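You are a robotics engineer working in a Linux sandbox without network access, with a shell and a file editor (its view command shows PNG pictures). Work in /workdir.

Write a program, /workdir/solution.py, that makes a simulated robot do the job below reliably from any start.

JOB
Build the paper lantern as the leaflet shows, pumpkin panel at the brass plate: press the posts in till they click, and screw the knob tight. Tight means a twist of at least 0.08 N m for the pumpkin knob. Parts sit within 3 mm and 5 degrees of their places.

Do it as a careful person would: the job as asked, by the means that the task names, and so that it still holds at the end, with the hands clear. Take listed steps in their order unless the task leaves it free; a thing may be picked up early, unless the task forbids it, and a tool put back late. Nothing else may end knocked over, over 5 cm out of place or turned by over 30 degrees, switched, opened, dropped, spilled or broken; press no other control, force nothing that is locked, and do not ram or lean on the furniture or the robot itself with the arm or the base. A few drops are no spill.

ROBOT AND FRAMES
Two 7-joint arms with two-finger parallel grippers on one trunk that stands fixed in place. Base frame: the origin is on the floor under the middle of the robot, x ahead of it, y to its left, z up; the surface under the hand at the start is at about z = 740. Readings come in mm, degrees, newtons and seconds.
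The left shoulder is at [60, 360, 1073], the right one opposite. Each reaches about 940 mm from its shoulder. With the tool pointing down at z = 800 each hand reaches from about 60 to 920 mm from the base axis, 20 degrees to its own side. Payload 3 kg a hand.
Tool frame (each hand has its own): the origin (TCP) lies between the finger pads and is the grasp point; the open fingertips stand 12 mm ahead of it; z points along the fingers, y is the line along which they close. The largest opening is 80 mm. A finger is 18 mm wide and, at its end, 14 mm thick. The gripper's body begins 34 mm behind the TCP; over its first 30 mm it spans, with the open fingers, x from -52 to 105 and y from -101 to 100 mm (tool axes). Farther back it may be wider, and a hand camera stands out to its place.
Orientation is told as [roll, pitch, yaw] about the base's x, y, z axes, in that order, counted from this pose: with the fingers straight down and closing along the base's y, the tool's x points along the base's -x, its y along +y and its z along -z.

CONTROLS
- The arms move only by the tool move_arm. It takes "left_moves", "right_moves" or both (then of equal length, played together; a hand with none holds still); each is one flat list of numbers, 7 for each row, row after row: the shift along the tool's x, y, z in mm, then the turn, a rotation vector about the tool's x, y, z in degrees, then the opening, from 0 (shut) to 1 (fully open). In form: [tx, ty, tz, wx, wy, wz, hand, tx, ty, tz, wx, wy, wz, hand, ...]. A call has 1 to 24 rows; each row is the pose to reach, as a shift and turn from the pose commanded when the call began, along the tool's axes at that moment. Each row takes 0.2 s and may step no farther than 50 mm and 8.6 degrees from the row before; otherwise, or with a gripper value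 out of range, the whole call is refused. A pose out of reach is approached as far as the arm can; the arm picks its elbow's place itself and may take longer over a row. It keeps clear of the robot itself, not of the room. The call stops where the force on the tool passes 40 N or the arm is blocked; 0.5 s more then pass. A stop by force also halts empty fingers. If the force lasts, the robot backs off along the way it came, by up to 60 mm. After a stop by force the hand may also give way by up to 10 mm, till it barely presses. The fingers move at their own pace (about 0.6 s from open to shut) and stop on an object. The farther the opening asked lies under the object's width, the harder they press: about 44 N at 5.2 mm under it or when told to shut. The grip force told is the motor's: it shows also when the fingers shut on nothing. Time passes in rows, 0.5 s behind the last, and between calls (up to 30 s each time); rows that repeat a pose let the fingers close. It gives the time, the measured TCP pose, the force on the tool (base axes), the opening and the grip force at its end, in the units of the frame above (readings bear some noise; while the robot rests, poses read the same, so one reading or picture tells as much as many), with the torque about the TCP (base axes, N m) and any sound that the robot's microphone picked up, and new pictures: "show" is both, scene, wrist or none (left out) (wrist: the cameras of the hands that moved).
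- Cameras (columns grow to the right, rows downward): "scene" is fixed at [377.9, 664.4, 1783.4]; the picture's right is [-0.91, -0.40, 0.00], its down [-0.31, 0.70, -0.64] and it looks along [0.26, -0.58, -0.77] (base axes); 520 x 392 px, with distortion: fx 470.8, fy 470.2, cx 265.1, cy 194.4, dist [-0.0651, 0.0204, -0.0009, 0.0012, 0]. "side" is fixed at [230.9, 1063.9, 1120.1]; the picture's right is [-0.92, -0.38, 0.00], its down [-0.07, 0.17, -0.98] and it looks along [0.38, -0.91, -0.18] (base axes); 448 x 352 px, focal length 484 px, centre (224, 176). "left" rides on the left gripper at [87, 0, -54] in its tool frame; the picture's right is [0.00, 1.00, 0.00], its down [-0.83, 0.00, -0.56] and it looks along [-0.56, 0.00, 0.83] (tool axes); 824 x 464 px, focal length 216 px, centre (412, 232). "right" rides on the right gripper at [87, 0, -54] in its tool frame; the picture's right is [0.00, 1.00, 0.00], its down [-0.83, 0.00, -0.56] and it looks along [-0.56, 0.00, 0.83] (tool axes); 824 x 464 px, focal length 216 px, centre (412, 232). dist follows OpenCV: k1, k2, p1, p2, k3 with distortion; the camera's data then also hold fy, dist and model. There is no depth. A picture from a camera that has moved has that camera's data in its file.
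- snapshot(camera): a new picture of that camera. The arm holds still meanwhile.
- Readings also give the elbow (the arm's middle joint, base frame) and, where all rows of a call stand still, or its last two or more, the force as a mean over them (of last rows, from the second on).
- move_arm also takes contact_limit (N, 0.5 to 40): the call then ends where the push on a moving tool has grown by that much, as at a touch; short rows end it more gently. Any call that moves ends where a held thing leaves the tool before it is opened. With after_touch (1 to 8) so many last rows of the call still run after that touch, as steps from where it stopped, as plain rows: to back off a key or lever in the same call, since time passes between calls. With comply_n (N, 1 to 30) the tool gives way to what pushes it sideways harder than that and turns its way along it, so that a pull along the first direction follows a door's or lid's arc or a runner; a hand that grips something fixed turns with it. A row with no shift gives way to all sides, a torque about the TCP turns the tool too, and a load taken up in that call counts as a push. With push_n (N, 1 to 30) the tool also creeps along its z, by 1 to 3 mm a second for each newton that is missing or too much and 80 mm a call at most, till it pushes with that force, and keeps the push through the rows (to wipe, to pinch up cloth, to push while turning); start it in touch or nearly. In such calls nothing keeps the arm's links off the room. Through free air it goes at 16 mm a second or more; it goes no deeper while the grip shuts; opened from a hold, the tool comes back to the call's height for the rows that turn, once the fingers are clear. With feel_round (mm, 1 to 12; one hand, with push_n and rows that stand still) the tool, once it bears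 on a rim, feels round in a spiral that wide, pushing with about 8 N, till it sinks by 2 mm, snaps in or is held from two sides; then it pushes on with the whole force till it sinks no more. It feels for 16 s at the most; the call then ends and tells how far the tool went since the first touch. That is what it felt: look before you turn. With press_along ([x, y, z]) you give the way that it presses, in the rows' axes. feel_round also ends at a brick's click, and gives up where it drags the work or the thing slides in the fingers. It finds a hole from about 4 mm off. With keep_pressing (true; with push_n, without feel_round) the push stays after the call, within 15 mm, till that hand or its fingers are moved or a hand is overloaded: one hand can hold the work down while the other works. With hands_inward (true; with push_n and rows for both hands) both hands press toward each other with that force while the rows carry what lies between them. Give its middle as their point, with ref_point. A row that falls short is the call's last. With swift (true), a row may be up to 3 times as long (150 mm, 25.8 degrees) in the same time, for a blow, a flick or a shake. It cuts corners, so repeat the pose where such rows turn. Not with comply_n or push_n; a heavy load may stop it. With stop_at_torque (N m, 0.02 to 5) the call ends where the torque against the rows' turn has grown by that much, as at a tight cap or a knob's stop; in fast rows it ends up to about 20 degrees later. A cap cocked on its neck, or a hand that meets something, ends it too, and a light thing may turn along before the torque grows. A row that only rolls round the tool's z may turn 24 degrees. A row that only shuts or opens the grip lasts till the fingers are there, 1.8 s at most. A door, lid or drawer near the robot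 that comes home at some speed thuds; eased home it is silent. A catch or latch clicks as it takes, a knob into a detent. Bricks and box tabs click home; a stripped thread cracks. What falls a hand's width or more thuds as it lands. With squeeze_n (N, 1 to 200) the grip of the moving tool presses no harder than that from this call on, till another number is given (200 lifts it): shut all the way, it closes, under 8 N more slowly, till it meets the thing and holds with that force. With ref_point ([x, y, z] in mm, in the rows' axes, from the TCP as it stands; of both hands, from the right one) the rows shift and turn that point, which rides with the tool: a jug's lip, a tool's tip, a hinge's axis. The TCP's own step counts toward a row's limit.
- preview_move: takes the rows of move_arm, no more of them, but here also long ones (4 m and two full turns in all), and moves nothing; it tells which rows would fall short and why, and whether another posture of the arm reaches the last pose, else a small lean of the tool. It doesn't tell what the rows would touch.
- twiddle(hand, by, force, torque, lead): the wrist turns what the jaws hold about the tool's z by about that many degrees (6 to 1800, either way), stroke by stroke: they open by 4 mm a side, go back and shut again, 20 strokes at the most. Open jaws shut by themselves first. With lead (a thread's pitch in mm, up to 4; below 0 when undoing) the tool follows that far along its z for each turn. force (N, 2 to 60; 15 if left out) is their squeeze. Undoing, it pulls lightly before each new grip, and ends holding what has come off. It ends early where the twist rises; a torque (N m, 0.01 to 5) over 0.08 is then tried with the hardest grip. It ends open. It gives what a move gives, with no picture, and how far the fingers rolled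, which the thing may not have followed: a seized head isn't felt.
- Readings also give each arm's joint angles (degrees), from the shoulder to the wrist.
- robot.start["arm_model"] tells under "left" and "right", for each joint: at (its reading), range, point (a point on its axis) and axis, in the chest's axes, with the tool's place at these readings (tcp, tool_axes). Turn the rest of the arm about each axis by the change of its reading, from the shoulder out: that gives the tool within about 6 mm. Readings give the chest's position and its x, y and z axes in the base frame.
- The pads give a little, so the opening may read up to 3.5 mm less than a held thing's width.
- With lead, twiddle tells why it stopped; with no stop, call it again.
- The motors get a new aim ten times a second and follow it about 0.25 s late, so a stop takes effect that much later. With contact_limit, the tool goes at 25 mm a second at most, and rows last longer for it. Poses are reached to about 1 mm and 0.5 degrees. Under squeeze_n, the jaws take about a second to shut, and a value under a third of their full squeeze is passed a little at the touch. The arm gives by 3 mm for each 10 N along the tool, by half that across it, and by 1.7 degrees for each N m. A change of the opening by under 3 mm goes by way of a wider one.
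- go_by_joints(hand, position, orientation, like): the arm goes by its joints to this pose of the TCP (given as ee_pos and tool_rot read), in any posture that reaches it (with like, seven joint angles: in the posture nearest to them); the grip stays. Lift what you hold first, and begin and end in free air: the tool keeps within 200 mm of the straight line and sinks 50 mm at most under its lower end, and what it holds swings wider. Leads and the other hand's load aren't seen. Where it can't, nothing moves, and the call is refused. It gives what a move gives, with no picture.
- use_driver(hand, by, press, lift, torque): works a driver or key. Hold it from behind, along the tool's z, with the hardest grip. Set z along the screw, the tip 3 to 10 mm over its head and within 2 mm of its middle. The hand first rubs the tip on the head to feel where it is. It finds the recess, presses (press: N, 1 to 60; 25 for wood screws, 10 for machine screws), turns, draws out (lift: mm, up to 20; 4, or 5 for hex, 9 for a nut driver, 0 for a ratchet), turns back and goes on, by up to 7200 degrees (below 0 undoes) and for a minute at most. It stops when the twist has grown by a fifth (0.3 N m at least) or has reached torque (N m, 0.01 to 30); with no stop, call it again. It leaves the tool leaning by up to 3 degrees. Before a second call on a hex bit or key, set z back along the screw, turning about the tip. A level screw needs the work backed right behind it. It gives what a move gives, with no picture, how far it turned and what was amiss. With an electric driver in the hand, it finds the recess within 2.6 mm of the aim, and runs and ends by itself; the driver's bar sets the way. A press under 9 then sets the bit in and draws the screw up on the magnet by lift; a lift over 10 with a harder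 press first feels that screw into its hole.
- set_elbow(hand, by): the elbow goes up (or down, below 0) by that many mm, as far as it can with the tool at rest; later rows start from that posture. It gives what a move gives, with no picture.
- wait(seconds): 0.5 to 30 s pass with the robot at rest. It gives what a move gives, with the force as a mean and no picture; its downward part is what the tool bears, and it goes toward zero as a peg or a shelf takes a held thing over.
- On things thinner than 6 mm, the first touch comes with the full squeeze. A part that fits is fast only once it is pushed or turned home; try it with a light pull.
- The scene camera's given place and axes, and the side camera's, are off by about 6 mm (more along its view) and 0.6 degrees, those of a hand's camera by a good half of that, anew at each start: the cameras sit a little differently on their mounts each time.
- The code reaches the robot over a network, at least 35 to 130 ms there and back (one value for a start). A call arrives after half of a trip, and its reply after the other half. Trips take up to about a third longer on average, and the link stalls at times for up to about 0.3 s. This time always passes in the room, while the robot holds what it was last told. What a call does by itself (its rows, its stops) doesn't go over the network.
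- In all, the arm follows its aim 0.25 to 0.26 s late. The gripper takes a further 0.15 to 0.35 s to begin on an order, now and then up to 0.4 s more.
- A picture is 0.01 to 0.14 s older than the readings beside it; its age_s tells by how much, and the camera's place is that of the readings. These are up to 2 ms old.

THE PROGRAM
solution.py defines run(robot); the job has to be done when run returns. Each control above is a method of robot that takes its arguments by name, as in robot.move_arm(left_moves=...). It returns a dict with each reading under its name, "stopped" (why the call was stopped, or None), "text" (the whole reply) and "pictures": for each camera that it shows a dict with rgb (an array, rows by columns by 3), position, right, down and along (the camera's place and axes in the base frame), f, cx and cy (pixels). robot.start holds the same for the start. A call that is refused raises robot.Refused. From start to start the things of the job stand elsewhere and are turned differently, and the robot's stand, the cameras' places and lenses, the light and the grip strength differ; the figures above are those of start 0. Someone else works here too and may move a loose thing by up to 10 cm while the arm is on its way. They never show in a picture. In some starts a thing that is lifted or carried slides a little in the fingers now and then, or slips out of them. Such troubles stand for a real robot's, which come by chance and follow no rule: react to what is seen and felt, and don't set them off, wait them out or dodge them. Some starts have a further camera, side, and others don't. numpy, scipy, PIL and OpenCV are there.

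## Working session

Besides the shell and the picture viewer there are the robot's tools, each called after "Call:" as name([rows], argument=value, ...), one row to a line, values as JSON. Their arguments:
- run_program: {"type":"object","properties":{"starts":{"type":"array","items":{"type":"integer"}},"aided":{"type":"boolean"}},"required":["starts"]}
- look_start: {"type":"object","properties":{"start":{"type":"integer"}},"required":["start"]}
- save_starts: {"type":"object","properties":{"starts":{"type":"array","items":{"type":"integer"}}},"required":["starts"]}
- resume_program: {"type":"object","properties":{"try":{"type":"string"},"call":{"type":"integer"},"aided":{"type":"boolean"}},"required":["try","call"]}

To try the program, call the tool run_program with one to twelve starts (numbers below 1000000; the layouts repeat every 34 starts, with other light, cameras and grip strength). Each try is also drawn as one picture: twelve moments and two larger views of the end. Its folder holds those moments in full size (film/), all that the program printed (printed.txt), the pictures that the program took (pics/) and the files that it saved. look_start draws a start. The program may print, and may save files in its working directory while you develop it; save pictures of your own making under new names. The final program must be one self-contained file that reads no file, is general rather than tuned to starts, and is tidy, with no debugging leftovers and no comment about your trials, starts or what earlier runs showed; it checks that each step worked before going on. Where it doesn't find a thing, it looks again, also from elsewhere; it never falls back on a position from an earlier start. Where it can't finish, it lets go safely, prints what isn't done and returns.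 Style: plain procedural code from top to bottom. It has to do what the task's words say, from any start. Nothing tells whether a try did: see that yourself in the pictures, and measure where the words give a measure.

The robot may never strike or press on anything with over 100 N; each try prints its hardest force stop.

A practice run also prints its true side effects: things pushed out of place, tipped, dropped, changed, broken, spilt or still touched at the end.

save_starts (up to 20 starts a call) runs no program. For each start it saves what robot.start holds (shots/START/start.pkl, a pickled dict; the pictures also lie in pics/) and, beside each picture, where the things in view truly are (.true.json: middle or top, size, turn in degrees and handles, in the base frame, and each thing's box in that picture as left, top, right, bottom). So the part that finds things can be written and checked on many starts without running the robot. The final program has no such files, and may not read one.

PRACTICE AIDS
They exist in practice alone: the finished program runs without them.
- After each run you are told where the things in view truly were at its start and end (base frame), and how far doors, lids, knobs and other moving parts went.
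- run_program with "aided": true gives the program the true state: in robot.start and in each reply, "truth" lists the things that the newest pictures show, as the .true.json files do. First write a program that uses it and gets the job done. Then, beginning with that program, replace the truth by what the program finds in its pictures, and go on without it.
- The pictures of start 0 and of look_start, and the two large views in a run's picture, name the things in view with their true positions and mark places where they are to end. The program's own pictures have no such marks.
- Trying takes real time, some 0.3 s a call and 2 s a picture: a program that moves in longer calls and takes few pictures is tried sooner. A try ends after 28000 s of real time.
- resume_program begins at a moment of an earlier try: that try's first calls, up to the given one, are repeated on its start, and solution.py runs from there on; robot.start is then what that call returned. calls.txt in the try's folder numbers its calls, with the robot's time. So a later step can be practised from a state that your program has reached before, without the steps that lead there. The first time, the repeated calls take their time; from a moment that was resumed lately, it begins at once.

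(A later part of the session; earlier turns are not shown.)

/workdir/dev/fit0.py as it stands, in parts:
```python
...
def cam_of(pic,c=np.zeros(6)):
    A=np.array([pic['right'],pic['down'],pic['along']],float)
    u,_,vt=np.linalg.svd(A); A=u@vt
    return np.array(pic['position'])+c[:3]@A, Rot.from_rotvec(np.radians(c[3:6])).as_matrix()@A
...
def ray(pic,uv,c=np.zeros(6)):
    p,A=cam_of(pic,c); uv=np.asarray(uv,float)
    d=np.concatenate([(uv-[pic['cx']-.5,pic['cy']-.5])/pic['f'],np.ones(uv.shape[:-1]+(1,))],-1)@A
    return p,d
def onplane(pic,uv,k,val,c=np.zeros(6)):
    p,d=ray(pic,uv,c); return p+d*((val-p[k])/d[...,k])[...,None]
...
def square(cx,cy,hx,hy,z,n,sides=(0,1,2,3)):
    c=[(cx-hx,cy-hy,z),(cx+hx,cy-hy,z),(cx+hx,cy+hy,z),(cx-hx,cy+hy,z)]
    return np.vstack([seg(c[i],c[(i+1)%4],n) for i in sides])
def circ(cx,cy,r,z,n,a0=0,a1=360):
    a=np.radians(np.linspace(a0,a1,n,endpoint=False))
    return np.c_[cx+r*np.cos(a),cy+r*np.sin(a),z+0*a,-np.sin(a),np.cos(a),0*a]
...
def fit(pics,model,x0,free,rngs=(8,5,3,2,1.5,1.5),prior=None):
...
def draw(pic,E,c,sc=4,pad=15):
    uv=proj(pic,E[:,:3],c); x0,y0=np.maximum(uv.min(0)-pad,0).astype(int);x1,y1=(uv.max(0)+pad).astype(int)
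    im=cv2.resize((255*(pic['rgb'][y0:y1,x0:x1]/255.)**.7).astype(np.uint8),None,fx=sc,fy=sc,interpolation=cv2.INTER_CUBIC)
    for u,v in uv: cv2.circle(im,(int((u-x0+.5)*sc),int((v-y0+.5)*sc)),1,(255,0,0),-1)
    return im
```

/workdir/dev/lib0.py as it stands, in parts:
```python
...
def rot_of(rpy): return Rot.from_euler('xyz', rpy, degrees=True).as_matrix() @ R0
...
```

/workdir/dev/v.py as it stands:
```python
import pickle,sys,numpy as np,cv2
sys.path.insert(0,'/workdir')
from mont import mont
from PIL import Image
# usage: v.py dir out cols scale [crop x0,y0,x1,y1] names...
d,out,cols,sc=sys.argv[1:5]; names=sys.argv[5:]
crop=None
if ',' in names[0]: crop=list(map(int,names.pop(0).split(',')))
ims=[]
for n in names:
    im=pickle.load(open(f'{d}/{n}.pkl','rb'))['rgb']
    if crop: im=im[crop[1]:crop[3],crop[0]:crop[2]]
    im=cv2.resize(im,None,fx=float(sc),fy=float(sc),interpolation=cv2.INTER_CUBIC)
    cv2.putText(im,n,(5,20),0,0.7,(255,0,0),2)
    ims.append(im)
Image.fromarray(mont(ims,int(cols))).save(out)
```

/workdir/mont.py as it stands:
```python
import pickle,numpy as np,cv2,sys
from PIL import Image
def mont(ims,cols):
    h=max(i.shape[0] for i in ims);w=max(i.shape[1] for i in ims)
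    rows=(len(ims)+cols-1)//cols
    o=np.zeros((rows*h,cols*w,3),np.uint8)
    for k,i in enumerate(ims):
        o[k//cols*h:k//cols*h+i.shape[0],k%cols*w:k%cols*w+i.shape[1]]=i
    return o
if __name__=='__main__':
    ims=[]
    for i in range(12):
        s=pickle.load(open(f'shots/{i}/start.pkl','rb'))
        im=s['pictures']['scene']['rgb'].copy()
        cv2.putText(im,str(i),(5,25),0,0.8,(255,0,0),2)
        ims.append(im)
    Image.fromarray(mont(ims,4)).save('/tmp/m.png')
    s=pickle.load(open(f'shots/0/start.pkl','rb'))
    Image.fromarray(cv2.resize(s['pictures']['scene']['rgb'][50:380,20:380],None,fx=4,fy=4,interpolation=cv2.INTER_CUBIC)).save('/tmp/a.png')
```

```bash
cd /workdir; grep -n -A22 '^shut' runs/004_start0/printed.txt | head -42 | cut -c1-250; python3 -c "
import pickle,cv2,numpy as np
from PIL import Image
from mont import mont
ims=[cv2.resize(pickle.load(open(f'runs/004_start0/{n}.pkl','rb'))['rgb'][60:410,250:720][::-1,::-1],None,fx=2,fy=2,interpolation=cv2.INTER_LANCZOS4) for n in ('leafb','leafc')]
Image.fromarray(mont(ims,2)).save('/tmp/a.png')"
```

```text
44:shut t 59.7 [699.8, -30.2, 1000.5] [0.1, 0.4, -0.1] F [-0.5, -0.4, -0.4] T [-0.01, 0.04, -0.01] w 0.1 31.9 stop None
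45-touch mat t 73.3 [689.4, -29.3, 758.4] [0.1, 0.3, -0.2] F [-0.4, -0.6, -0.1] T [0.02, 0.01, -0.02] w 0.1 32.2 stop stopped in row 16 (right hand): the force on the tool changed by as much as was asked; the commanded pose now lies on the row's line
46-time_s: 73.3
47-left_ee_pos: [369.1, 644.2, 1048.0]
48-left_tool_rot: [0.0, 0.0, 0.0]
49-left_ft_force: [-0.2, -0.4, -0.6]
50-left_ft_torque: [0.03, 0.02, -0.02]
51-left_width: 80.2
52-left_finger_force: 0.0
53-left_joint
54-w t 74.4 [689.6, -29.5, 758.4] [0.1, 0.3, -0.2] F [-0.2, -0.4, -0.3] T [0.01, -0.03, 0.05] w 0.1 32.0 stop None
55-   err [ 0.8 -0.2  0.1] [0.1 0.3 0.2]
56-   err [-0.5  0.9  0.5] [-0.1 -0.3 -0.3]
57-   err [-0.2 -0.5 -0.7] [0.  0.1 0.1]
58-   err [0.8 0.2 0.3] [0.  0.1 0.1]
59-push foot t 82.2 [722.3, -28.9, 764.1] [0.0, -0.1, -0.1] F [-0.6, -0.4, -0.2] T [0.0, -0.03, 0.0] w 0.1 31.5 stop stopped in row 13 (right hand): the force on the tool changed by as much as was asked; the commanded pose now lies on the row's line,
60-[{'name': 'lantern foot', 'centre': [795.0, -4.0, 757.0], 'size': [124.0, 124.0, 22.0], 'yaw': -89.0, 'tilt': 0, 'foot_top_z': [746.0, 768.0]}]
61-w t 83.2 [722.5, -28.8, 764.4] [0.0, -0.1, -0.1] F [1.4, 0.1, 0.1] T [0.02, -0.01, -0.02] w 0.1 32.8 stop None
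62-   err [0.4 1.  0. ] [ 0.1  0.  -0.3]
63-   err [-0.5 -1.5  0.3] [ 0.1 -0.1  0.2]
64-   err [-0.2  0.7  0.2] [ 0.1 -0.1 -0.3]
65-   err [ 0.7 -0.3  0.1] [ 0.1 -0.1  0.2]
66-   err [-0.2  0.5 -0.4] [-0.  -0.1  0.1]
--
109:shut t 151.2 [699.7, 30.2, 1000.3] [-0.1, -0.2, -0.2] F [0.1, 0.0, -1.0] T [0.0, 0.01, 0.01] w 0.1 31.7 stop None
110-a t 161.3 [900.7, -69.6, 931.1] [0.1, -40.5, -0.5] F [0.7, -0.8, -0.7] T [0.01, 0.03, 0.02] w 79.2 0.2 stop None
111-a t 165.4 [930.7, -69.9, 929.6] [0.2, -42.9, 0.0] F [-0.5, 0.6, -0.6] T [0.0, 0.01, -0.01] w 79.2 0.0 stop None
112-a t 170.3 [939.6, -83.9, 973.4] [0.7, -43.8, -0.3] F [0.3, 0.3, 0.5] T [0.01, 0.02, 0.01] w 79.2 0.1 stop None
```

View /tmp/a.png

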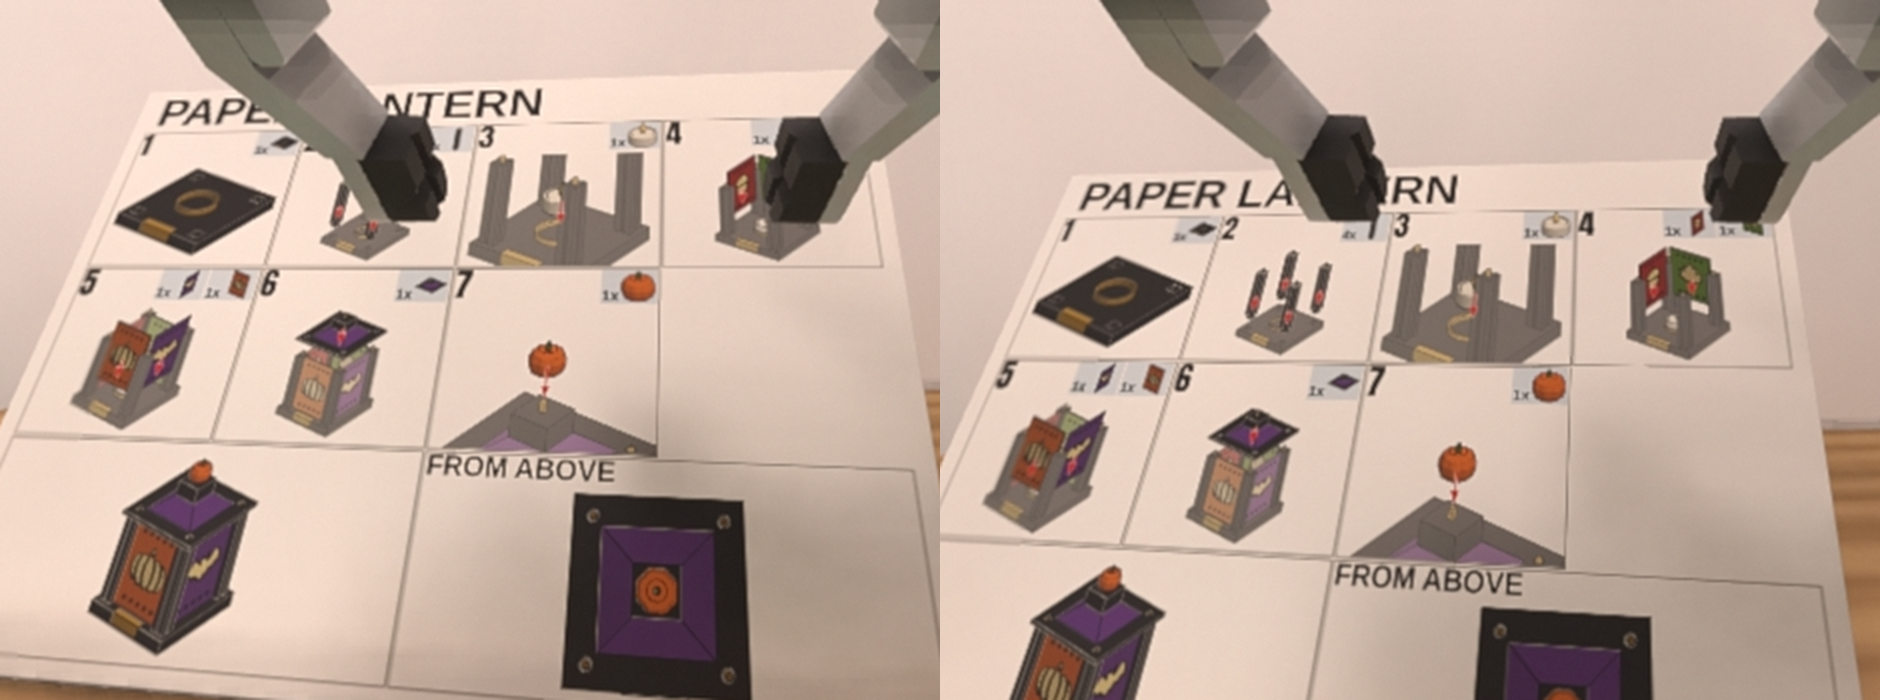

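```bash
cd /workdir; sed -n 59p runs/004_start0/printed.txt; cat > dev/m2.py <<'E'
import sys; sys.path[:0]=['/workdir','/workdir/dev']
from fit0 import *
from lib0 import rot_of
from mont import mont
from PIL import Image
L=lambda n:pickle.load(open(f'runs/004_start0/{n}.pkl','rb'))
np.set_printoptions(precision=2,suppress=True)
def foot(x):
    z,h=x['z'],x['h'];cx=cy=0
    E=[square(cx,cy,62,62,z,14,(1,)),square(cx,cy,62,62,z,14,(0,2))]
    for a in(-1,1):
        for b in(-1,1): E.append(square(cx+a*x['hp'],cy+b*x['hp'],h,h,z,4))
    E+= [circ(cx,cy,x['ro'],x['zr'],16,-90,90),circ(cx,cy,x['ri'],x['zr'],16,90,270)]
    E=np.vstack(E); R=Rot.from_euler('z',x['yaw'],degrees=True).as_matrix()
    return np.c_[E[:,:3]@R.T+[x['cx'],x['cy'],0],E[:,3:]@R.T]
for h in ('right','left'):
    pics=[L(f'cal_{h}{k}') for k in range(8)]
    for p in pics:
        r=p['reading'];R=rot_of(r[h+'_tool_rot']);pos,A=cam_of(p)
        print(R.T@(pos-r[h+'_ee_pos']),Rot.from_matrix(R.T@A.T).as_euler('zyx',degrees=True))
    C=['c%d'%i for i in range(6)]
    x0=dict(cx=790 if h=='right' else 795,cy=-5 if h=='right' else -4,yaw=0 if h=='right' else 1,z=762,h=6.35,hp=47,ro=23.8,ri=20.8,zr=768,**{k:0 for k in C})
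    model=lambda x,i:(foot(x),np.array([x[k] for k in C]))
    x=fit(pics,model,x0,C,rngs=(8,5,3),prior={k:3 if i<3 else .5 for i,k in enumerate(C)})
    x=fit(pics,model,x,C+['z','h','hp','ro','ri','zr','cx','cy','yaw'],rngs=(3,2,1.5,1.5))
    pickle.dump(x,open(f'/tmp/cal{h}.pkl','wb'))
    for p in pics: fit([p],model,x,['cx','cy'],rngs=(1.5,1.5))
    Image.fromarray(mont([draw(p,*model(x,0),sc=2) for p in pics],4)).save(f'/tmp/{h}.png')
E
python3 dev/m2.py
```

```text
push foot t 82.2 [722.3, -28.9, 764.1] [0.0, -0.1, -0.1] F [-0.6, -0.4, -0.2] T [0.0, -0.03, 0.0] w 0.1 31.5 stop stopped in row 13 (right hand): the force on the tool changed by as much as was asked; the commanded pose now lies on the row's line, as far along as the tool got
[ 87.    1.2 -53.9] [ 90.17 -34.26   0.03]
[ 85.96   1.   -53.85] [ 90.11 -34.28   0.09]
[ 87.72   0.12 -54.46] [ 90.16 -34.17  -0.01]
[ 86.72   0.74 -54.06] [ 90.08 -34.29   0.03]
[ 86.97   1.33 -54.07] [ 90.11 -34.3    0.02]
[ 87.     1.26 -53.51] [ 90.07 -34.3   -0.06]
[ 85.52  -0.15 -54.3 ] [ 90.08 -34.23   0.11]
[ 86.98   1.14 -54.19] [ 90.08 -34.31  -0.04]
rms 0.311 inl 0.78 {'c0': -2.64, 'c1': -1.4, 'c2': -2.58, 'c3': -0.28, 'c4': 0.38, 'c5': -0.06}
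rms 0.143 inl 0.95 {'c0': -1.16, 'c1': -1.25, 'c2': -3.18, 'c3': -0.28, 'c4': 0.55, 'c5': 0.02, 'z': 762.11, 'h': 6.26, 'hp': 47.1, 'ro': 24.05, 'ri': 20.57, 'zr': 768.19, 'cx': 789.96, 'cy': -4.1, 'yaw': -0.25}
rms 0.118 inl 0.94 {'cx': 789.98, 'cy': -4.11}
rms 0.089 inl 1.0 {'cx': 789.99, 'cy': -4.18}
rms 0.131 inl 0.97 {'cx': 790.21, 'cy': -4.21}
rms 0.14 inl 0.92 {'cx': 790.0, 'cy': -4.19}
rms 0.153 inl 0.96 {'cx': 789.77, 'cy': -4.08}
rms 0.123 inl 0.99 {'cx': 789.77, 'cy': -3.98}
rms 0.117 inl 0.93 {'cx': 789.94, 'cy': -3.98}
rms 0.144 inl 0.94 {'cx': 789.99, 'cy': -3.96}
[ 85.8   0.3 -53.9] [ 90.15 -34.24   0.02]
[ 86.29  -0.66 -53.85] [ 90.06 -34.33   0.  ]
[ 86.24   0.5  -53.85] [ 90.13 -34.16   0.05]
[ 86.03  -0.07 -53.41] [ 90.08 -34.28  -0.05]
[ 85.99   0.22 -53.48] [ 90.18 -34.26   0.08]
[ 85.98  -0.26 -53.98] [ 90.11 -34.19  -0.07]
[ 87.07   0.74 -53.76] [ 90.09 -34.09   0.09]
[ 85.81  -0.21 -53.95] [ 90.08 -34.22  -0.04]
rms 0.287 inl 0.78 {'c0': 0.33, 'c1': 1.2, 'c2': 5.29, 'c3': -0.07, 'c4': 0.01, 'c5': 0.16}
rms 0.126 inl 0.97 {'c0': 0.1, 'c1': 1.59, 'c2': 5.09, 'c3': -0.06, 'c4': 0.08, 'c5': -0.12, 'z': 761.88, 'h': 6.38, 'hp': 47.01, 'ro': 23.74, 'ri': 20.78, 'zr': 768.01, 'cx': 795.73, 'cy': -4.47, 'yaw': 0.36}
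rms 0.107 inl 0.99 {'cx': 795.73, 'cy': -4.46}
rms 0.106 inl 0.94 {'cx': 795.76, 'cy': -4.33}
rms 0.106 inl 1.0 {'cx': 795.55, 'cy': -4.75}
rms 0.109 inl 0.99 {'cx': 795.64, 'cy': -4.45}
rms 0.124 inl 0.98 {'cx': 795.75, 'cy': -4.45}
rms 0.107 inl 0.9 {'cx': 795.61, 'cy': -4.59}
rms 0.109 inl 1.0 {'cx': 795.91, 'cy': -4.44}
rms 0.119 inl 1.0 {'cx': 795.99, 'cy': -4.4}
```

```bash
cd /workdir; cat > dev/lib1.py <<'E'
import numpy as np, pickle, time
from scipy.spatial.transform import Rotation as Rot
R0 = np.diag([-1.0, 1.0, -1.0])
S = {}
def Rz(a): return Rot.from_euler('z',a,degrees=True).as_matrix()
def Ry(a): return Rot.from_euler('y',a,degrees=True).as_matrix()
def Rx(a): return Rot.from_euler('x',a,degrees=True).as_matrix()
def rot_of(rpy): return Rot.from_euler('xyz', rpy, degrees=True).as_matrix() @ R0
def rv(R): return Rot.from_matrix(R).as_rotvec(degrees=True)
def mat(w): return Rot.from_rotvec(w,degrees=True).as_matrix()
def note(r):
    S['last'] = r
    if 'truth' in r: S['truth']=r['truth']
    for l in r['text'].split('\n'):
        k=l.split(':')[0]
        if not (k.startswith(('left_','right_','chest','time_s','left joints','right joints'))) and not l.startswith('stopped'): print('      >>',l[:300])
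    return r
def pose(h):
    r = S['last']
    return np.array(r[h+'_ee_pos'], float), rot_of(r[h+'_tool_rot'])
def begin(robot):
    S['robot'] = robot; note(robot.start)
    S['grip'] = {h: min(1.0, robot.start[h+'_width']/80) for h in ('left','right')}
    S['cmd']={h:pose(h) for h in ('left','right')}; S['n']={'left':1,'right':1}
def resync(h,keep=False):
    S['cmd'][h]=(pose(h)[0],S['cmd'][h][1] if keep else pose(h)[1]); S['n'][h]=1
def move(h, p=None, R=None, grip=None, step=45.0, turn=8.0, hold=0, free=True, **kw):
    if grip is not None: S['grip'][h] = grip
    p0,Ra=S['cmd'][h]
    pt = p0 if p is None else np.array(p, float)
    Rt = Ra if R is None else R
    while True:
        p0, Ra = S['cmd'][h]
        d = Ra.T @ (pt - p0); w = rv(Ra.T @ Rt)
        n = max(1, int(np.ceil(max(np.linalg.norm(d)/step, np.linalg.norm(w)/turn))))
        m = min(n, 24 - hold)
        rows = []
        for k in list(range(1, m+1)) + [m]*hold:
            rows += list(d*k/n) + list(w*k/n) + [S['grip'][h]]
        r = note(S['robot'].move_arm(**{h+'_moves': [float(v) for v in rows]}, **kw))
        pc,Rc=p0+Ra@d*m/n,Ra@mat(w*m/n)
        pm,Rm=pose(h)
        if r['stopped'] or 'push_n' in kw:
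            resync(h,np.linalg.norm(w)<1); return r
        if np.linalg.norm(pm-pc)>4 and free:
            print('   SHORT',(pm-pc).round(1)); resync(h); return r
        if free:
            S['n'][h]+=1; g=max(0.15,1/S['n'][h]); pc=pc+g*(pm-pc); Rc=mat(g*rv(Rm@Rc.T))@Rc
        S['cmd'][h]=(pc,Rc)
        if m == n: return r
def brief(tag, r, h):
    print(tag, 't', r['time_s'], r[h+'_ee_pos'], r[h+'_tool_rot'], 'F', r[h+'_ft_force'], 'T', r[h+'_ft_torque'], 'w', r[h+'_width'], r[h+'_finger_force'], 'stop', r['stopped'])
def snap(h, name):
    r = S['robot'].snapshot(camera=h)
    d = dict(r['pictures'][h]); d['truth'] = r.get('truth'); d['reading'] = {k: v for k, v in S['last'].items() if k not in ('pictures',)}
    S['truth']=r.get('truth')
    pickle.dump(d, open(name+'.pkl', 'wb'))
    return d
def truth(name):
    return [(t['centre'],t['yaw'],t['tilt'],t['foot_top_z']) for t in S['truth'] if name in t['name']]
def wait(h,t=0.5,tag='w'):
    r=note(S['robot'].wait(seconds=t)); brief(tag,r,h); return r
E
cat > dev/e3.py <<'E'
def run(robot):
    begin(robot)
    h='right'
    move(h,[760,-20,900],rot_of([0,-12,0]))
    r=move(h,[790,-5,810],rot_of([0,-12,0]),grip=60/80); brief('a',r,h)
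    r=move(h,[790,-5,770],step=3,contact_limit=3); brief('touch',r,h)
    p=pose(h)[0]
    r=move(h,p+[0,0,1],grip=0,hold=5,squeeze_n=30); brief('grip',r,h); snap(h,'ringgrip')
    for k in range(1,4):
        r=move(h,p+[-3*k,0,1],step=1,free=False); brief('drag',r,h); print(truth('foot'))
    r=move(h,p+[-110,0,1],step=5,free=False); brief('drag',r,h); print(truth('foot'))
    r=move(h,grip=60/80,hold=3); brief('open',r,h)
    r=move(h,[680,-5,900],rot_of([0,0,0])); snap(h,'foot'); print(truth('foot'))
    move(h,[600,-150,900],rot_of([0,0,0]))
    move(h,[600,-100,900],rot_of([30,0,0]))
    move(h,[600,-100,900],rot_of([0,-30,90]))
    h='left'
    move(h,[600,240,1000],rot_of([0,0,0]),grip=0.5)
    move(h,[690,149,910])
    r=move(h,[690,149,856],step=10); brief('at',r,h)
    r=move(h,grip=0,hold=4,squeeze_n=60); brief('grip',r,h); snap(h,'pg0')
    r=move(h,[690,149,900],step=5); brief('lift',r,h); snap(h,'pg1'); print(truth('post'))
    r=move(h,[620,60,900]); snap('right','side0'); snap('left','pg2');print(truth('post'))
    r=move(h,[620,60,960]); snap('right','side1')
    r=move(h,[620,60,900],rot_of([0,0,90])); snap('right','side2')
    r=move(h,[620,60,900],rot_of([0,0,0]))
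    move('right',[600,-200,900],rot_of([0,-30,90]))
    c,yaw,_,_=truth('foot')[0]
    hole=np.array(c)+Rz(yaw+90)@[47,47,0]
    r=move(h,[hole[0],hole[1],880],rot_of([0,0,yaw+90])); brief('over',r,h); snap('left','over0'); snap('right','over1');print(truth('post'))
    r=move(h,[hole[0],hole[1],850],step=2,contact_limit=4); brief('down',r,h); print(truth('post'))
    for k in range(8):
        p=S['cmd'][h][0]
        r=move(h,p-[0,0,1.5],step=1,hold=2,free=False); brief('press',r,h); print(truth('post')[-1])
        if r['left_ft_force'][2]>32 or r['left_ft_force'][2]<-32: break
    r=move(h,p+[0,0,4],step=2,hold=2,free=False); brief('back',r,h)
    r=move(h,grip=0.5,hold=3); brief('open',r,h)
    move(h,p+[0,0,80]); snap('left','after'); print(truth('post'),truth('foot'))
E
cat dev/lib1.py dev/e3.py > solution.py
```

```text
(no output)
```

Call:
run_program(starts=[0], aided=true)

```text
start 0: the program ran to its end; ended at 70 s after 47 calls; force stops 0; side effects: none; picture: runs/005_start0/film.png
truly, at the start (base frame, mm): battery tea light middle [578.0, 15.0, 759.0], turned 50.0 degrees; pumpkin lantern panel middle [845.0, 165.0, 800.0], turned -90.0 degrees; bat lantern panel middle [845.0, -305.0, 800.0], turned -90.0 degrees; leaf lantern panel middle [845.0, 295.0, 800.0], turned -90.0 degrees; acorn lantern panel middle [845.0, -175.0, 800.0], turned -90.0 degrees; lantern roof middle [734.0, -306.0, 771.0], turned 150.0 degrees; corner post middle [690.0, 335.0, 812.0], turned -90.0 degrees; corner post middle [690.0, 273.0, 812.0], turned -90.0 degrees; corner post middle [690.0, 211.0, 812.0], turned -90.0 degrees; corner post middle [690.0, 149.0, 812.0], turned -90.0 degrees; pumpkin knob middle [710.0, -111.0, 760.0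], turned -132.0 degrees; lantern foot middle [790.0, -5.0, 757.0], turned -90.0 degrees; lantern project board middle [760.0, -5.0, 754.0], turned -90.0 degrees
truly, at the end (base frame, mm): battery tea light middle [578.0, 15.0, 759.0], turned 50.0 degrees; pumpkin lantern panel middle [845.0, 165.0, 800.0], turned -90.0 degrees; bat lantern panel middle [845.0, -305.0, 800.0], turned -90.0 degrees; leaf lantern panel middle [845.0, 295.0, 800.0], turned -90.0 degrees; acorn lantern panel middle [845.0, -175.0, 800.0], turned -90.0 degrees; lantern roof middle [734.0, -306.0, 771.0], turned 150.0 degrees; corner post middle [690.0, 335.0, 812.0], turned -90.0 degrees; corner post middle [690.0, 273.0, 812.0], turned -90.0 degrees; corner post middle [690.0, 211.0, 812.0], turned -90.0 degrees; corner post middle [727.0, 42.0, 816.0], turned -90.0 degrees; pumpkin knob middle [710.0, -111.0, 760.0], turned -132.0 degrees; lantern foot middle [680.0, -5.0, 757.0], turned -90.0 degrees; lantern project board middle [760.0, -5.0, 754.0], turned -90.0 degrees; lantern leaflet middle [1050.0, 6.0, 873.0], turned -95.0 degrees
76.0]), ([690.0, 273.0, 812.0], -90.0, 0, [748.0, 876.0]), ([690.0, 211.0, 812.0], -90.0, 0, [748.0, 876.0]), ([728.0, 43.0, 835.0], -90.0, 0, [771.0, 899.0])]
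      >> heard: snap
down t 54.1 [727.8, 42.9, 861.4] [0.0, 0.0, -0.2] F [0.0, 0.3, -0.5] T [-0.11, 0.0, -0.05] w 17.7 44.3 stop stopped in row 12 (left hand): the force on the tool changed by as much as was asked; the commanded pose now lies on the row's line, as far along as the tool got
[([690.0, 335.0, 812.0], -90.0, 0, [748.0, 876.0]), ([690.0, 273.0, 812.0], -90.0, 0, [748.0, 876.0]), ([690.0, 211.0, 812.0], -90.0, 0, [748.0, 876.0]), ([727.0, 43.0, 816.0], -90.0, 0, [752.0, 880.0])]
press t 55.5 [727.2, 42.7, 861.7] [0.0, -0.1, -0.1] F [2.6, 2.1, 1.4] T [-0.09, 0.01, 0.02] w 17.7 44.1 stop None
([727.0, 43.0, 816.0], -90.0, 0, [752.0, 880.0])
press t 56.8 [727.3, 42.7, 861.7] [0.0, -0.1, -0.1] F [0.0, 2.5, 4.6] T [-0.06, 0.07, 0.01] w 17.7 43.8 stop None
([727.0, 43.0, 816.0], -90.0, 0, [752.0, 880.0])
press t 58.2 [727.3, 42.6, 861.6] [0.0, -0.1, -0.1] F [-0.7, 2.2, 5.7] T [-0.09, 0.06, 0.02] w 17.7 43.5 stop None
([727.0, 43.0, 816.0], -90.0, 0, [752.0, 880.0])
press t 59.5 [727.5, 42.4, 861.6] [0.0, 0.0, -0.2] F [-1.3, 1.4, 9.1] T [-0.04, 0.17, 0.01] w 17.7 44.1 stop None
([727.0, 43.0, 816.0], -90.0, 0, [752.0, 880.0])
press t 60.9 [727.6, 42.3, 861.6] [0.0, 0.0, -0.2] F [-1.7, 2.6, 11.1] T [0.0, 0.18, -0.06] w 17.7 43.6 stop None
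([727.0, 42.0, 816.0], -90.0, 0, [752.0, 880.0])
press t 62.2 [727.6, 42.2, 861.6] [0.0, -0.2, -0.2] F [0.8, 1.7, 13.7] T [0.0, 0.2, -0.03] w 17.7 44.0 stop None
([727.0, 42.0, 816.0], -90.0, 0, [752.0, 880.0])
press t 63.6 [727.6, 42.1, 861.7] [0.0, -0.1, -0.2] F [-3.0, 2.7, 15.6] T [0.03, 0.24, -0.04] w 17.7 43.7 stop None
([727.0, 42.0, 816.0], -90.0, 0, [752.0, 880.0])
press t 64.9 [727.9, 42.0, 861.7] [0.0, -0.1, -0.3] F [-3.6, 3.5, 17.0] T [0.05, 0.26, -0.04] w 17.7 44.0 stop None
([727.0, 42.0, 816.0], -90.0, 0, [752.0, 880.0])
back t 66.5 [727.9, 41.8, 861.7] [0.0, -0.2, -0.3] F [-2.2, 2.3, 10.4] T [-0.01, 0.11, -0.08] w 17.7 44.4 stop None
   SHORT [-0.2 -1.2  6.8]
open t 69.1 [727.6, 41.7, 861.7] [0.0, -0.2, -0.2] F [-0.9, 0.5, -0.3] T [0.02, 0.03, -0.02] w 39.8 0.2 stop None
   SHORT [ 0.6  1.6 -6.1]
[([690.0, 335.0, 812.0], -90.0, 0, [748.0, 876.0]), ([690.0, 273.0, 812.0], -90.0, 0, [748.0, 876.0]), ([690.0, 211.0, 812.0], -90.0, 0, [748.0, 876.0]), ([727.0, 42.0, 816.0], -90.0, 0, [752.0, 880.0])] [([680.0, -5.0, 757.0], -90.0, 0, [746.0, 768.0])]
```

```bash
cd /workdir; head -22 runs/005_start0/printed.txt | cut -c1-220; python3 dev/v.py runs/005_start0 /tmp/a.png 2 1.2 side0 side1 side2 pg2 over0 over1
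```

```text
   SHORT [ 1.2 -2.   3.6]
a t 4.7 [790.7, -3.9, 807.1] [0.0, -12.1, -0.2] F [1.0, 0.8, -0.1] T [-0.02, -0.02, 0.01] w 60.1 0.0 stop None
touch t 7.7 [789.3, -3.8, 775.8] [0.0, -12.1, -0.2] F [0.6, 0.3, 0.1] T [0.01, 0.0, 0.0] w 60.1 0.0 stop stopped in row 13 (right hand): the force on the tool changed by as much as was asked; the commanded pose now lies 
grip t 9.5 [788.8, -3.4, 776.5] [0.0, -12.1, -0.1] F [-0.7, -1.5, -0.1] T [0.14, 0.04, 0.06] w 46.1 28.5 stop None
drag t 10.7 [787.7, -4.3, 776.8] [0.0, -12.1, -0.2] F [1.0, 0.7, -0.2] T [-0.07, -0.01, 0.07] w 46.1 28.7 stop None
[([789.0, -4.0, 757.0], -90.0, 0, [746.0, 768.0])]
drag t 12.0 [785.8, -3.9, 776.5] [0.0, -12.2, -0.2] F [1.7, -1.5, 2.7] T [-0.11, 0.0, 0.08] w 46.1 28.4 stop None
[([787.0, -4.0, 757.0], -90.0, 0, [746.0, 768.0])]
drag t 13.2 [780.9, -3.9, 776.7] [0.0, -12.1, -0.1] F [1.0, 0.7, 0.0] T [0.19, -0.09, -0.03] w 46.1 28.0 stop None
[([782.0, -4.0, 757.0], -90.0, 0, [746.0, 768.0])]
drag t 17.9 [679.6, -3.5, 776.6] [0.0, -12.2, -0.2] F [2.6, -0.9, 2.0] T [0.01, -0.02, -0.03] w 46.1 28.9 stop None
[([681.0, -4.0, 757.0], -90.0, 0, [746.0, 768.0])]
open t 19.7 [678.5, -3.7, 775.9] [0.0, -12.1, -0.2] F [-0.8, 0.2, 1.8] T [-0.02, 0.0, 0.0] w 60.3 0.1 stop None
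[([680.0, -4.0, 757.0], -90.0, 0, [746.0, 768.0])]
at t 35.7 [690.5, 148.2, 857.6] [0.0, 0.0, 0.0] F [-0.7, -1.1, 0.9] T [0.04, 0.0, 0.01] w 40.0 0.1 stop None
grip t 37.7 [690.5, 148.2, 857.5] [0.0, 0.0, 0.0] F [0.4, 0.1, 0.2] T [-0.03, 0.02, -0.03] w 17.7 44.2 stop None
lift t 40.1 [690.3, 147.0, 901.2] [0.0, 0.0, 0.0] F [-0.4, 0.2, -0.1] T [0.02, -0.01, 0.02] w 17.7 44.4 stop None
[([690.0, 335.0, 812.0], -90.0, 0, [748.0, 876.0]), ([690.0, 273.0, 812.0], -90.0, 0, [748.0, 876.0]), ([690.0, 211.0, 812.0], -90.0, 0, [748.0, 876.0]), ([690.0, 147.0, 856.0], -90.0, 0, [791.0, 920.0])]
[([690.0, 335.0, 812.0], -90.0, 0, [748.0, 876.0]), ([690.0, 273.0, 812.0], -90.0, 0, [748.0, 876.0]), ([690.0, 211.0, 812.0], -90.0, 0, [748.0, 876.0]), ([619.0, 58.0, 856.0], -90.0, 0, [792.0, 920.0])]
over t 50.9 [727.8, 42.5, 880.2] [0.2, -0.1, -0.1] F [0.5, 0.6, -0.2] T [-0.03, -0.01, -0.01] w 17.7 44.3 stop None
[([690.0, 335.0, 812.0], -90.0, 0, [748.0, 876.0]), ([690.0, 273.0, 812.0], -90.0, 0, [748.0, 876.0]), ([690.0, 211.0, 812.0], -90.0, 0, [748.0, 876.0]), ([728.0, 43.0, 835.0], -90.0, 0, [771.0, 899.0])]
      >> heard: snap
```

View /tmp/a.png

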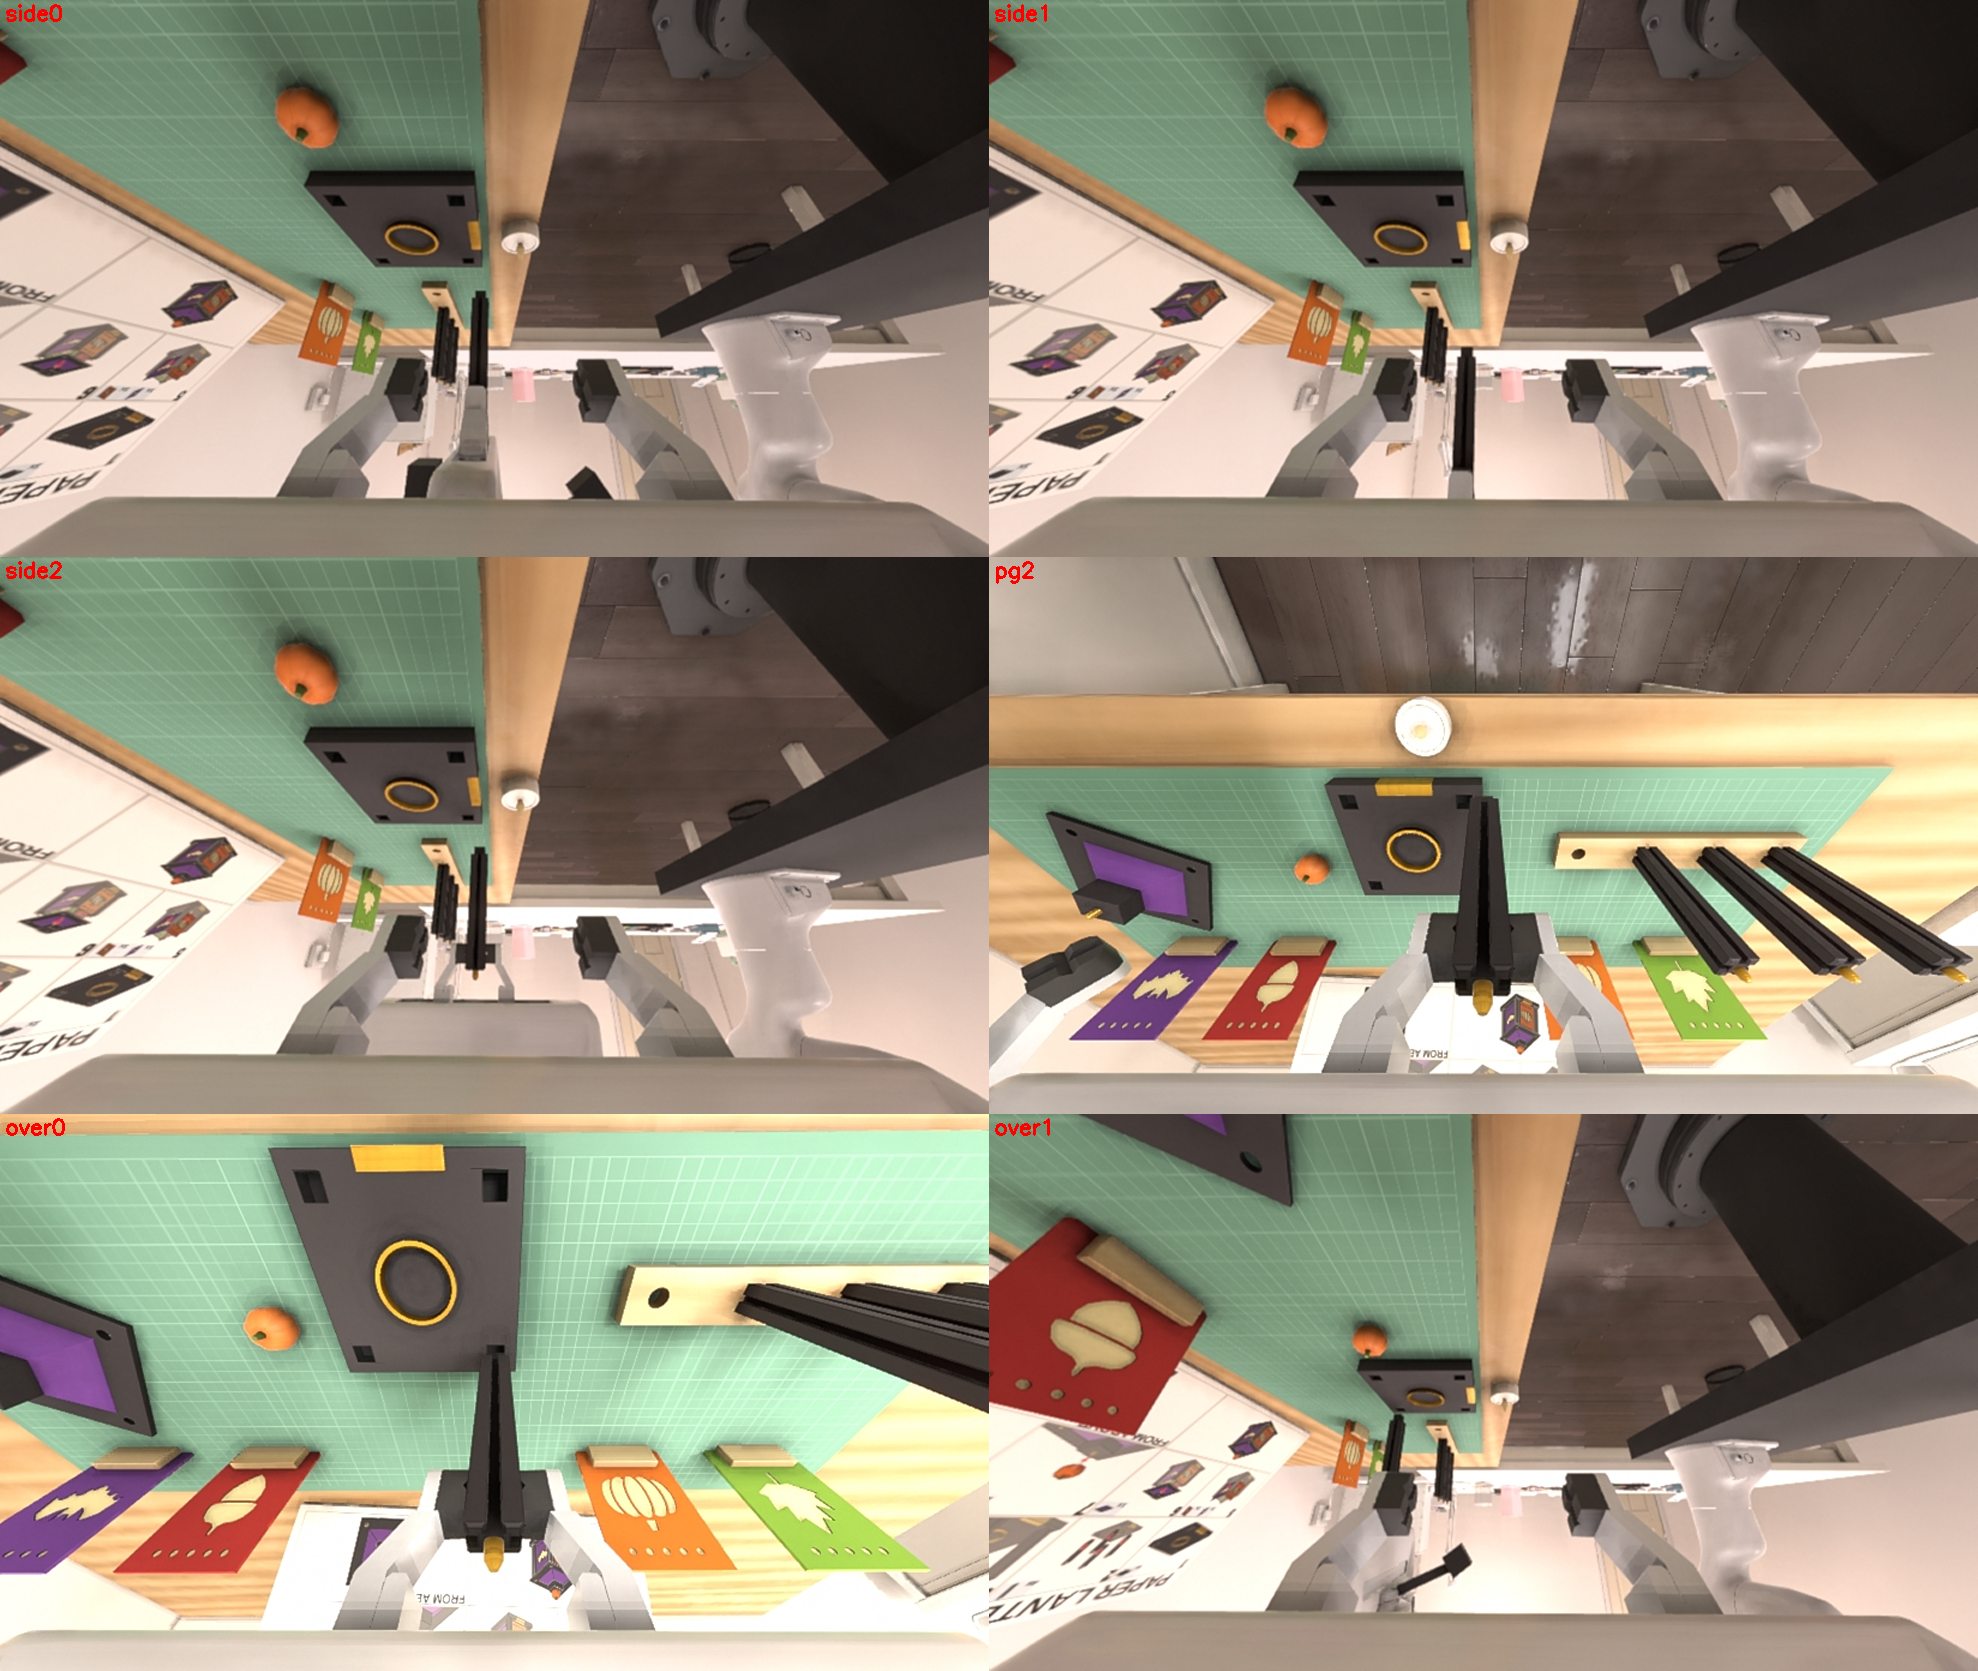

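```bash
cd /workdir; cat > dev/m3.py <<'E'
import sys; sys.path[:0]=['/workdir','/workdir/dev']
import fit0
from fit0 import *
from lib0 import rot_of
from mont import mont
from PIL import Image
np.set_printoptions(precision=2,suppress=True)
a=np.radians(34.25)
MA=np.array([[0,1,0],[-np.cos(a),0,-np.sin(a)],[-np.sin(a),0,np.cos(a)]])
def L(n,h):
    p=pickle.load(open(f'runs/{n}.pkl','rb')); r=p['reading']; R=rot_of(r[h+'_tool_rot'])
    p['position']=np.array(r[h+'_ee_pos'])+R@[87,0,-54]; A=MA@R.T; p['right'],p['down'],p['along']=A; return p
def place(E,x):
    R=Rot.from_euler('z',x['yaw'],degrees=True).as_matrix()
    return np.c_[E[:,:3]@R.T+[x['cx'],x['cy'],0],E[:,3:]@R.T]
def foot(x):
    z,h=x['z'],x['h'];cx=cy=0
    E=[square(cx,cy,62,62,z,14,(1,)),square(cx,cy,62,62,z,14,(0,2))]
    for a in(-1,1):
        for b in(-1,1): E.append(square(cx+a*x['hp'],cy+b*x['hp'],h,h,z,4))
    E+= [circ(cx,cy,x['ro'],x['zr'],16,-90,90),circ(cx,cy,x['ri'],x['zr'],16,90,270)]
    return place(np.vstack(E),x)
C=['c%d'%i for i in range(6)]
if __name__=='__main__':
    CAL={}
    for h in ('right','left'):
        pics=[L(f'004_start0/cal_{h}{k}',h) for k in range(8)]
        x=pickle.load(open(f'/tmp/cal{h}.pkl','rb'))
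        model=lambda x,i:(foot(x),np.array([x[k] for k in C]))
        x=fit(pics,model,x,C+['z','h','hp','ro','ri','zr','cx','cy','yaw'],rngs=(3,2,1.5,1.5))
        CAL[h]=np.array([x[k] for k in C])
    pickle.dump(CAL,open('dev/cal0.pkl','wb'))
    c=CAL['right']
    pics=[L('003_start0/'+n,'right') for n in ('roof0','roof1','knob0','foot1')]
    def roof(x):
        E=[square(0,0,62,62,x['z'],14),square(0,0,x['pb'],x['pb'],x['z'],10,(0,3)),square(0,0,x['b'],x['b'],x['zb'],6)]
        for a in(-1,1):
            for b in(-1,1): E.append(circ(a*x['hp'],b*x['hp'],x['hr'],x['z'],8))
        return place(np.vstack(E),x)
    def tri(uvs,pics):
        M=np.zeros((3,3));b=np.zeros(3)
        for uv,p in zip(uvs,pics):
            o,d=ray(p,uv,c);d/=np.linalg.norm(d);Q=np.eye(3)-np.outer(d,d);M+=Q;b+=Q@o
        return np.linalg.solve(M,b)
    R=Rot.from_euler('z',-150+180,degrees=True).as_matrix()
    p=pics[1]
    for z in (750,752,754): print(z,(onplane(p,[[376.5,96],[532,194],[317,245],[438,293],[393,150],[489,205],[388.5,134],[503,201]],2,z,c)-[734,-306,0])@R.T)
    for z in (780,784,788): print(z,(onplane(p,[[406.5,221],[452.5,243],[383,258]],2,z,c)-[734,-306,0])@R.T)
    for z in (764,768,772): print(z,(onplane(p,[[407,207],[448,227]],2,z,c)-[734,-306,0])@R.T)
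    c=CAL['left'];p=L('003_start0/post2','left')
    print('post',onplane(p,[[400,183.5],[419,183.5],[391,265.5],[425.5,265.5],[404.5,265],[412.5,265],[392,274],[402,274],[414,274]],0,681,c))
    print(onplane(p,[[408,293],[402,285],[414,285]],0,690,c), onplane(p,[[392,289],[425,289]],0,699,c))
    p=L('003_start0/panel1','left')
    print('panel',onplane(p,[[353.5,302],[470,302],[373,223],[448,223],[376,221.5],[382,231],[441,231]],0,843.5,c))
E
python3 dev/m3.py
```

```text
rms 0.141 inl 0.95 {'c0': -1.18, 'c1': -1.99, 'c2': -2.29, 'c3': -0.18, 'c4': 0.51, 'c5': 0.21, 'z': 761.12, 'h': 6.27, 'hp': 47.07, 'ro': 24.04, 'ri': 20.56, 'zr': 767.21, 'cx': 790.04, 'cy': -5.15, 'yaw': 0.03}
rms 0.119 inl 0.97 {'c0': -0.18, 'c1': 1.52, 'c2': 5.61, 'c3': -0.06, 'c4': 0.06, 'c5': -0.1, 'z': 761.77, 'h': 6.38, 'hp': 47.0, 'ro': 23.74, 'ri': 20.77, 'zr': 767.88, 'cx': 794.91, 'cy': -4.83, 'yaw': 0.47}
750 [[-61.89 -62.41 750.  ]
 [-62.57  60.71 750.  ]
 [ 61.57 -61.84 750.  ]
 [ 60.78  60.87 750.  ]
 [-40.01 -40.74 750.  ]
 [-40.28  39.66 750.  ]
 [-47.2  -47.53 750.  ]
 [-47.95  46.42 750.  ]]
752 [[-62.09 -62.19 752.  ]
 [-62.75  59.24 752.  ]
 [ 59.68 -61.62 752.  ]
 [ 58.91  59.4  752.  ]
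 [-40.51 -40.82 752.  ]
 [-40.77  38.48 752.  ]
 [-47.6  -47.51 752.  ]
 [-48.34  45.15 752.  ]]
754 [[-62.28 -61.97 754.  ]
 [-62.94  57.78 754.  ]
 [ 57.79 -61.41 754.  ]
 [ 57.03  57.94 754.  ]
 [-41.01 -40.89 754.  ]
 [-41.27  37.3  754.  ]
 [-48.   -47.5  754.  ]
 [-48.73  43.88 754.  ]]
780 [[-13.53 -15.23 780.  ]
 [-13.81  19.73 780.  ]
 [ 21.36 -14.92 780.  ]]
784 [[-15.69 -16.3  784.  ]
 [-15.97  17.45 784.  ]
 [ 17.99 -16.   784.  ]]
788 [[-17.86 -17.37 788.  ]
 [-18.12  15.18 788.  ]
 [ 14.62 -17.08 788.  ]]
764 [[-14.8  -16.03 764.  ]
 [-15.38  17.56 764.  ]]
768 [[-16.67 -16.95 768.  ]
 [-17.22  15.62 768.  ]]
772 [[-18.53 -17.86 772.  ]
 [-19.07  13.69 772.  ]]
post [[681.   201.72 759.96]
 [681.   218.85 760.05]
 [681.   201.97 866.81]
 [681.   218.98 866.85]
 [681.   208.61 866.47]
 [681.   212.57 866.48]
 [681.   202.89 872.6 ]
 [681.   207.6  872.61]
 [681.   213.25 872.62]]
[[690.   210.37 876.31]
 [690.   207.31 871.29]
 [690.   213.3  871.3 ]] [[699.   201.45 866.03]
 [699.   219.36 866.06]]
panel [[843.5  123.31 853.42]
 [843.5  204.85 853.96]
 [843.5  122.01 749.12]
 [843.5  204.35 749.93]
 [843.5  124.9  746.01]
 [843.5  133.62 764.89]
 [843.5  194.87 765.46]]
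```

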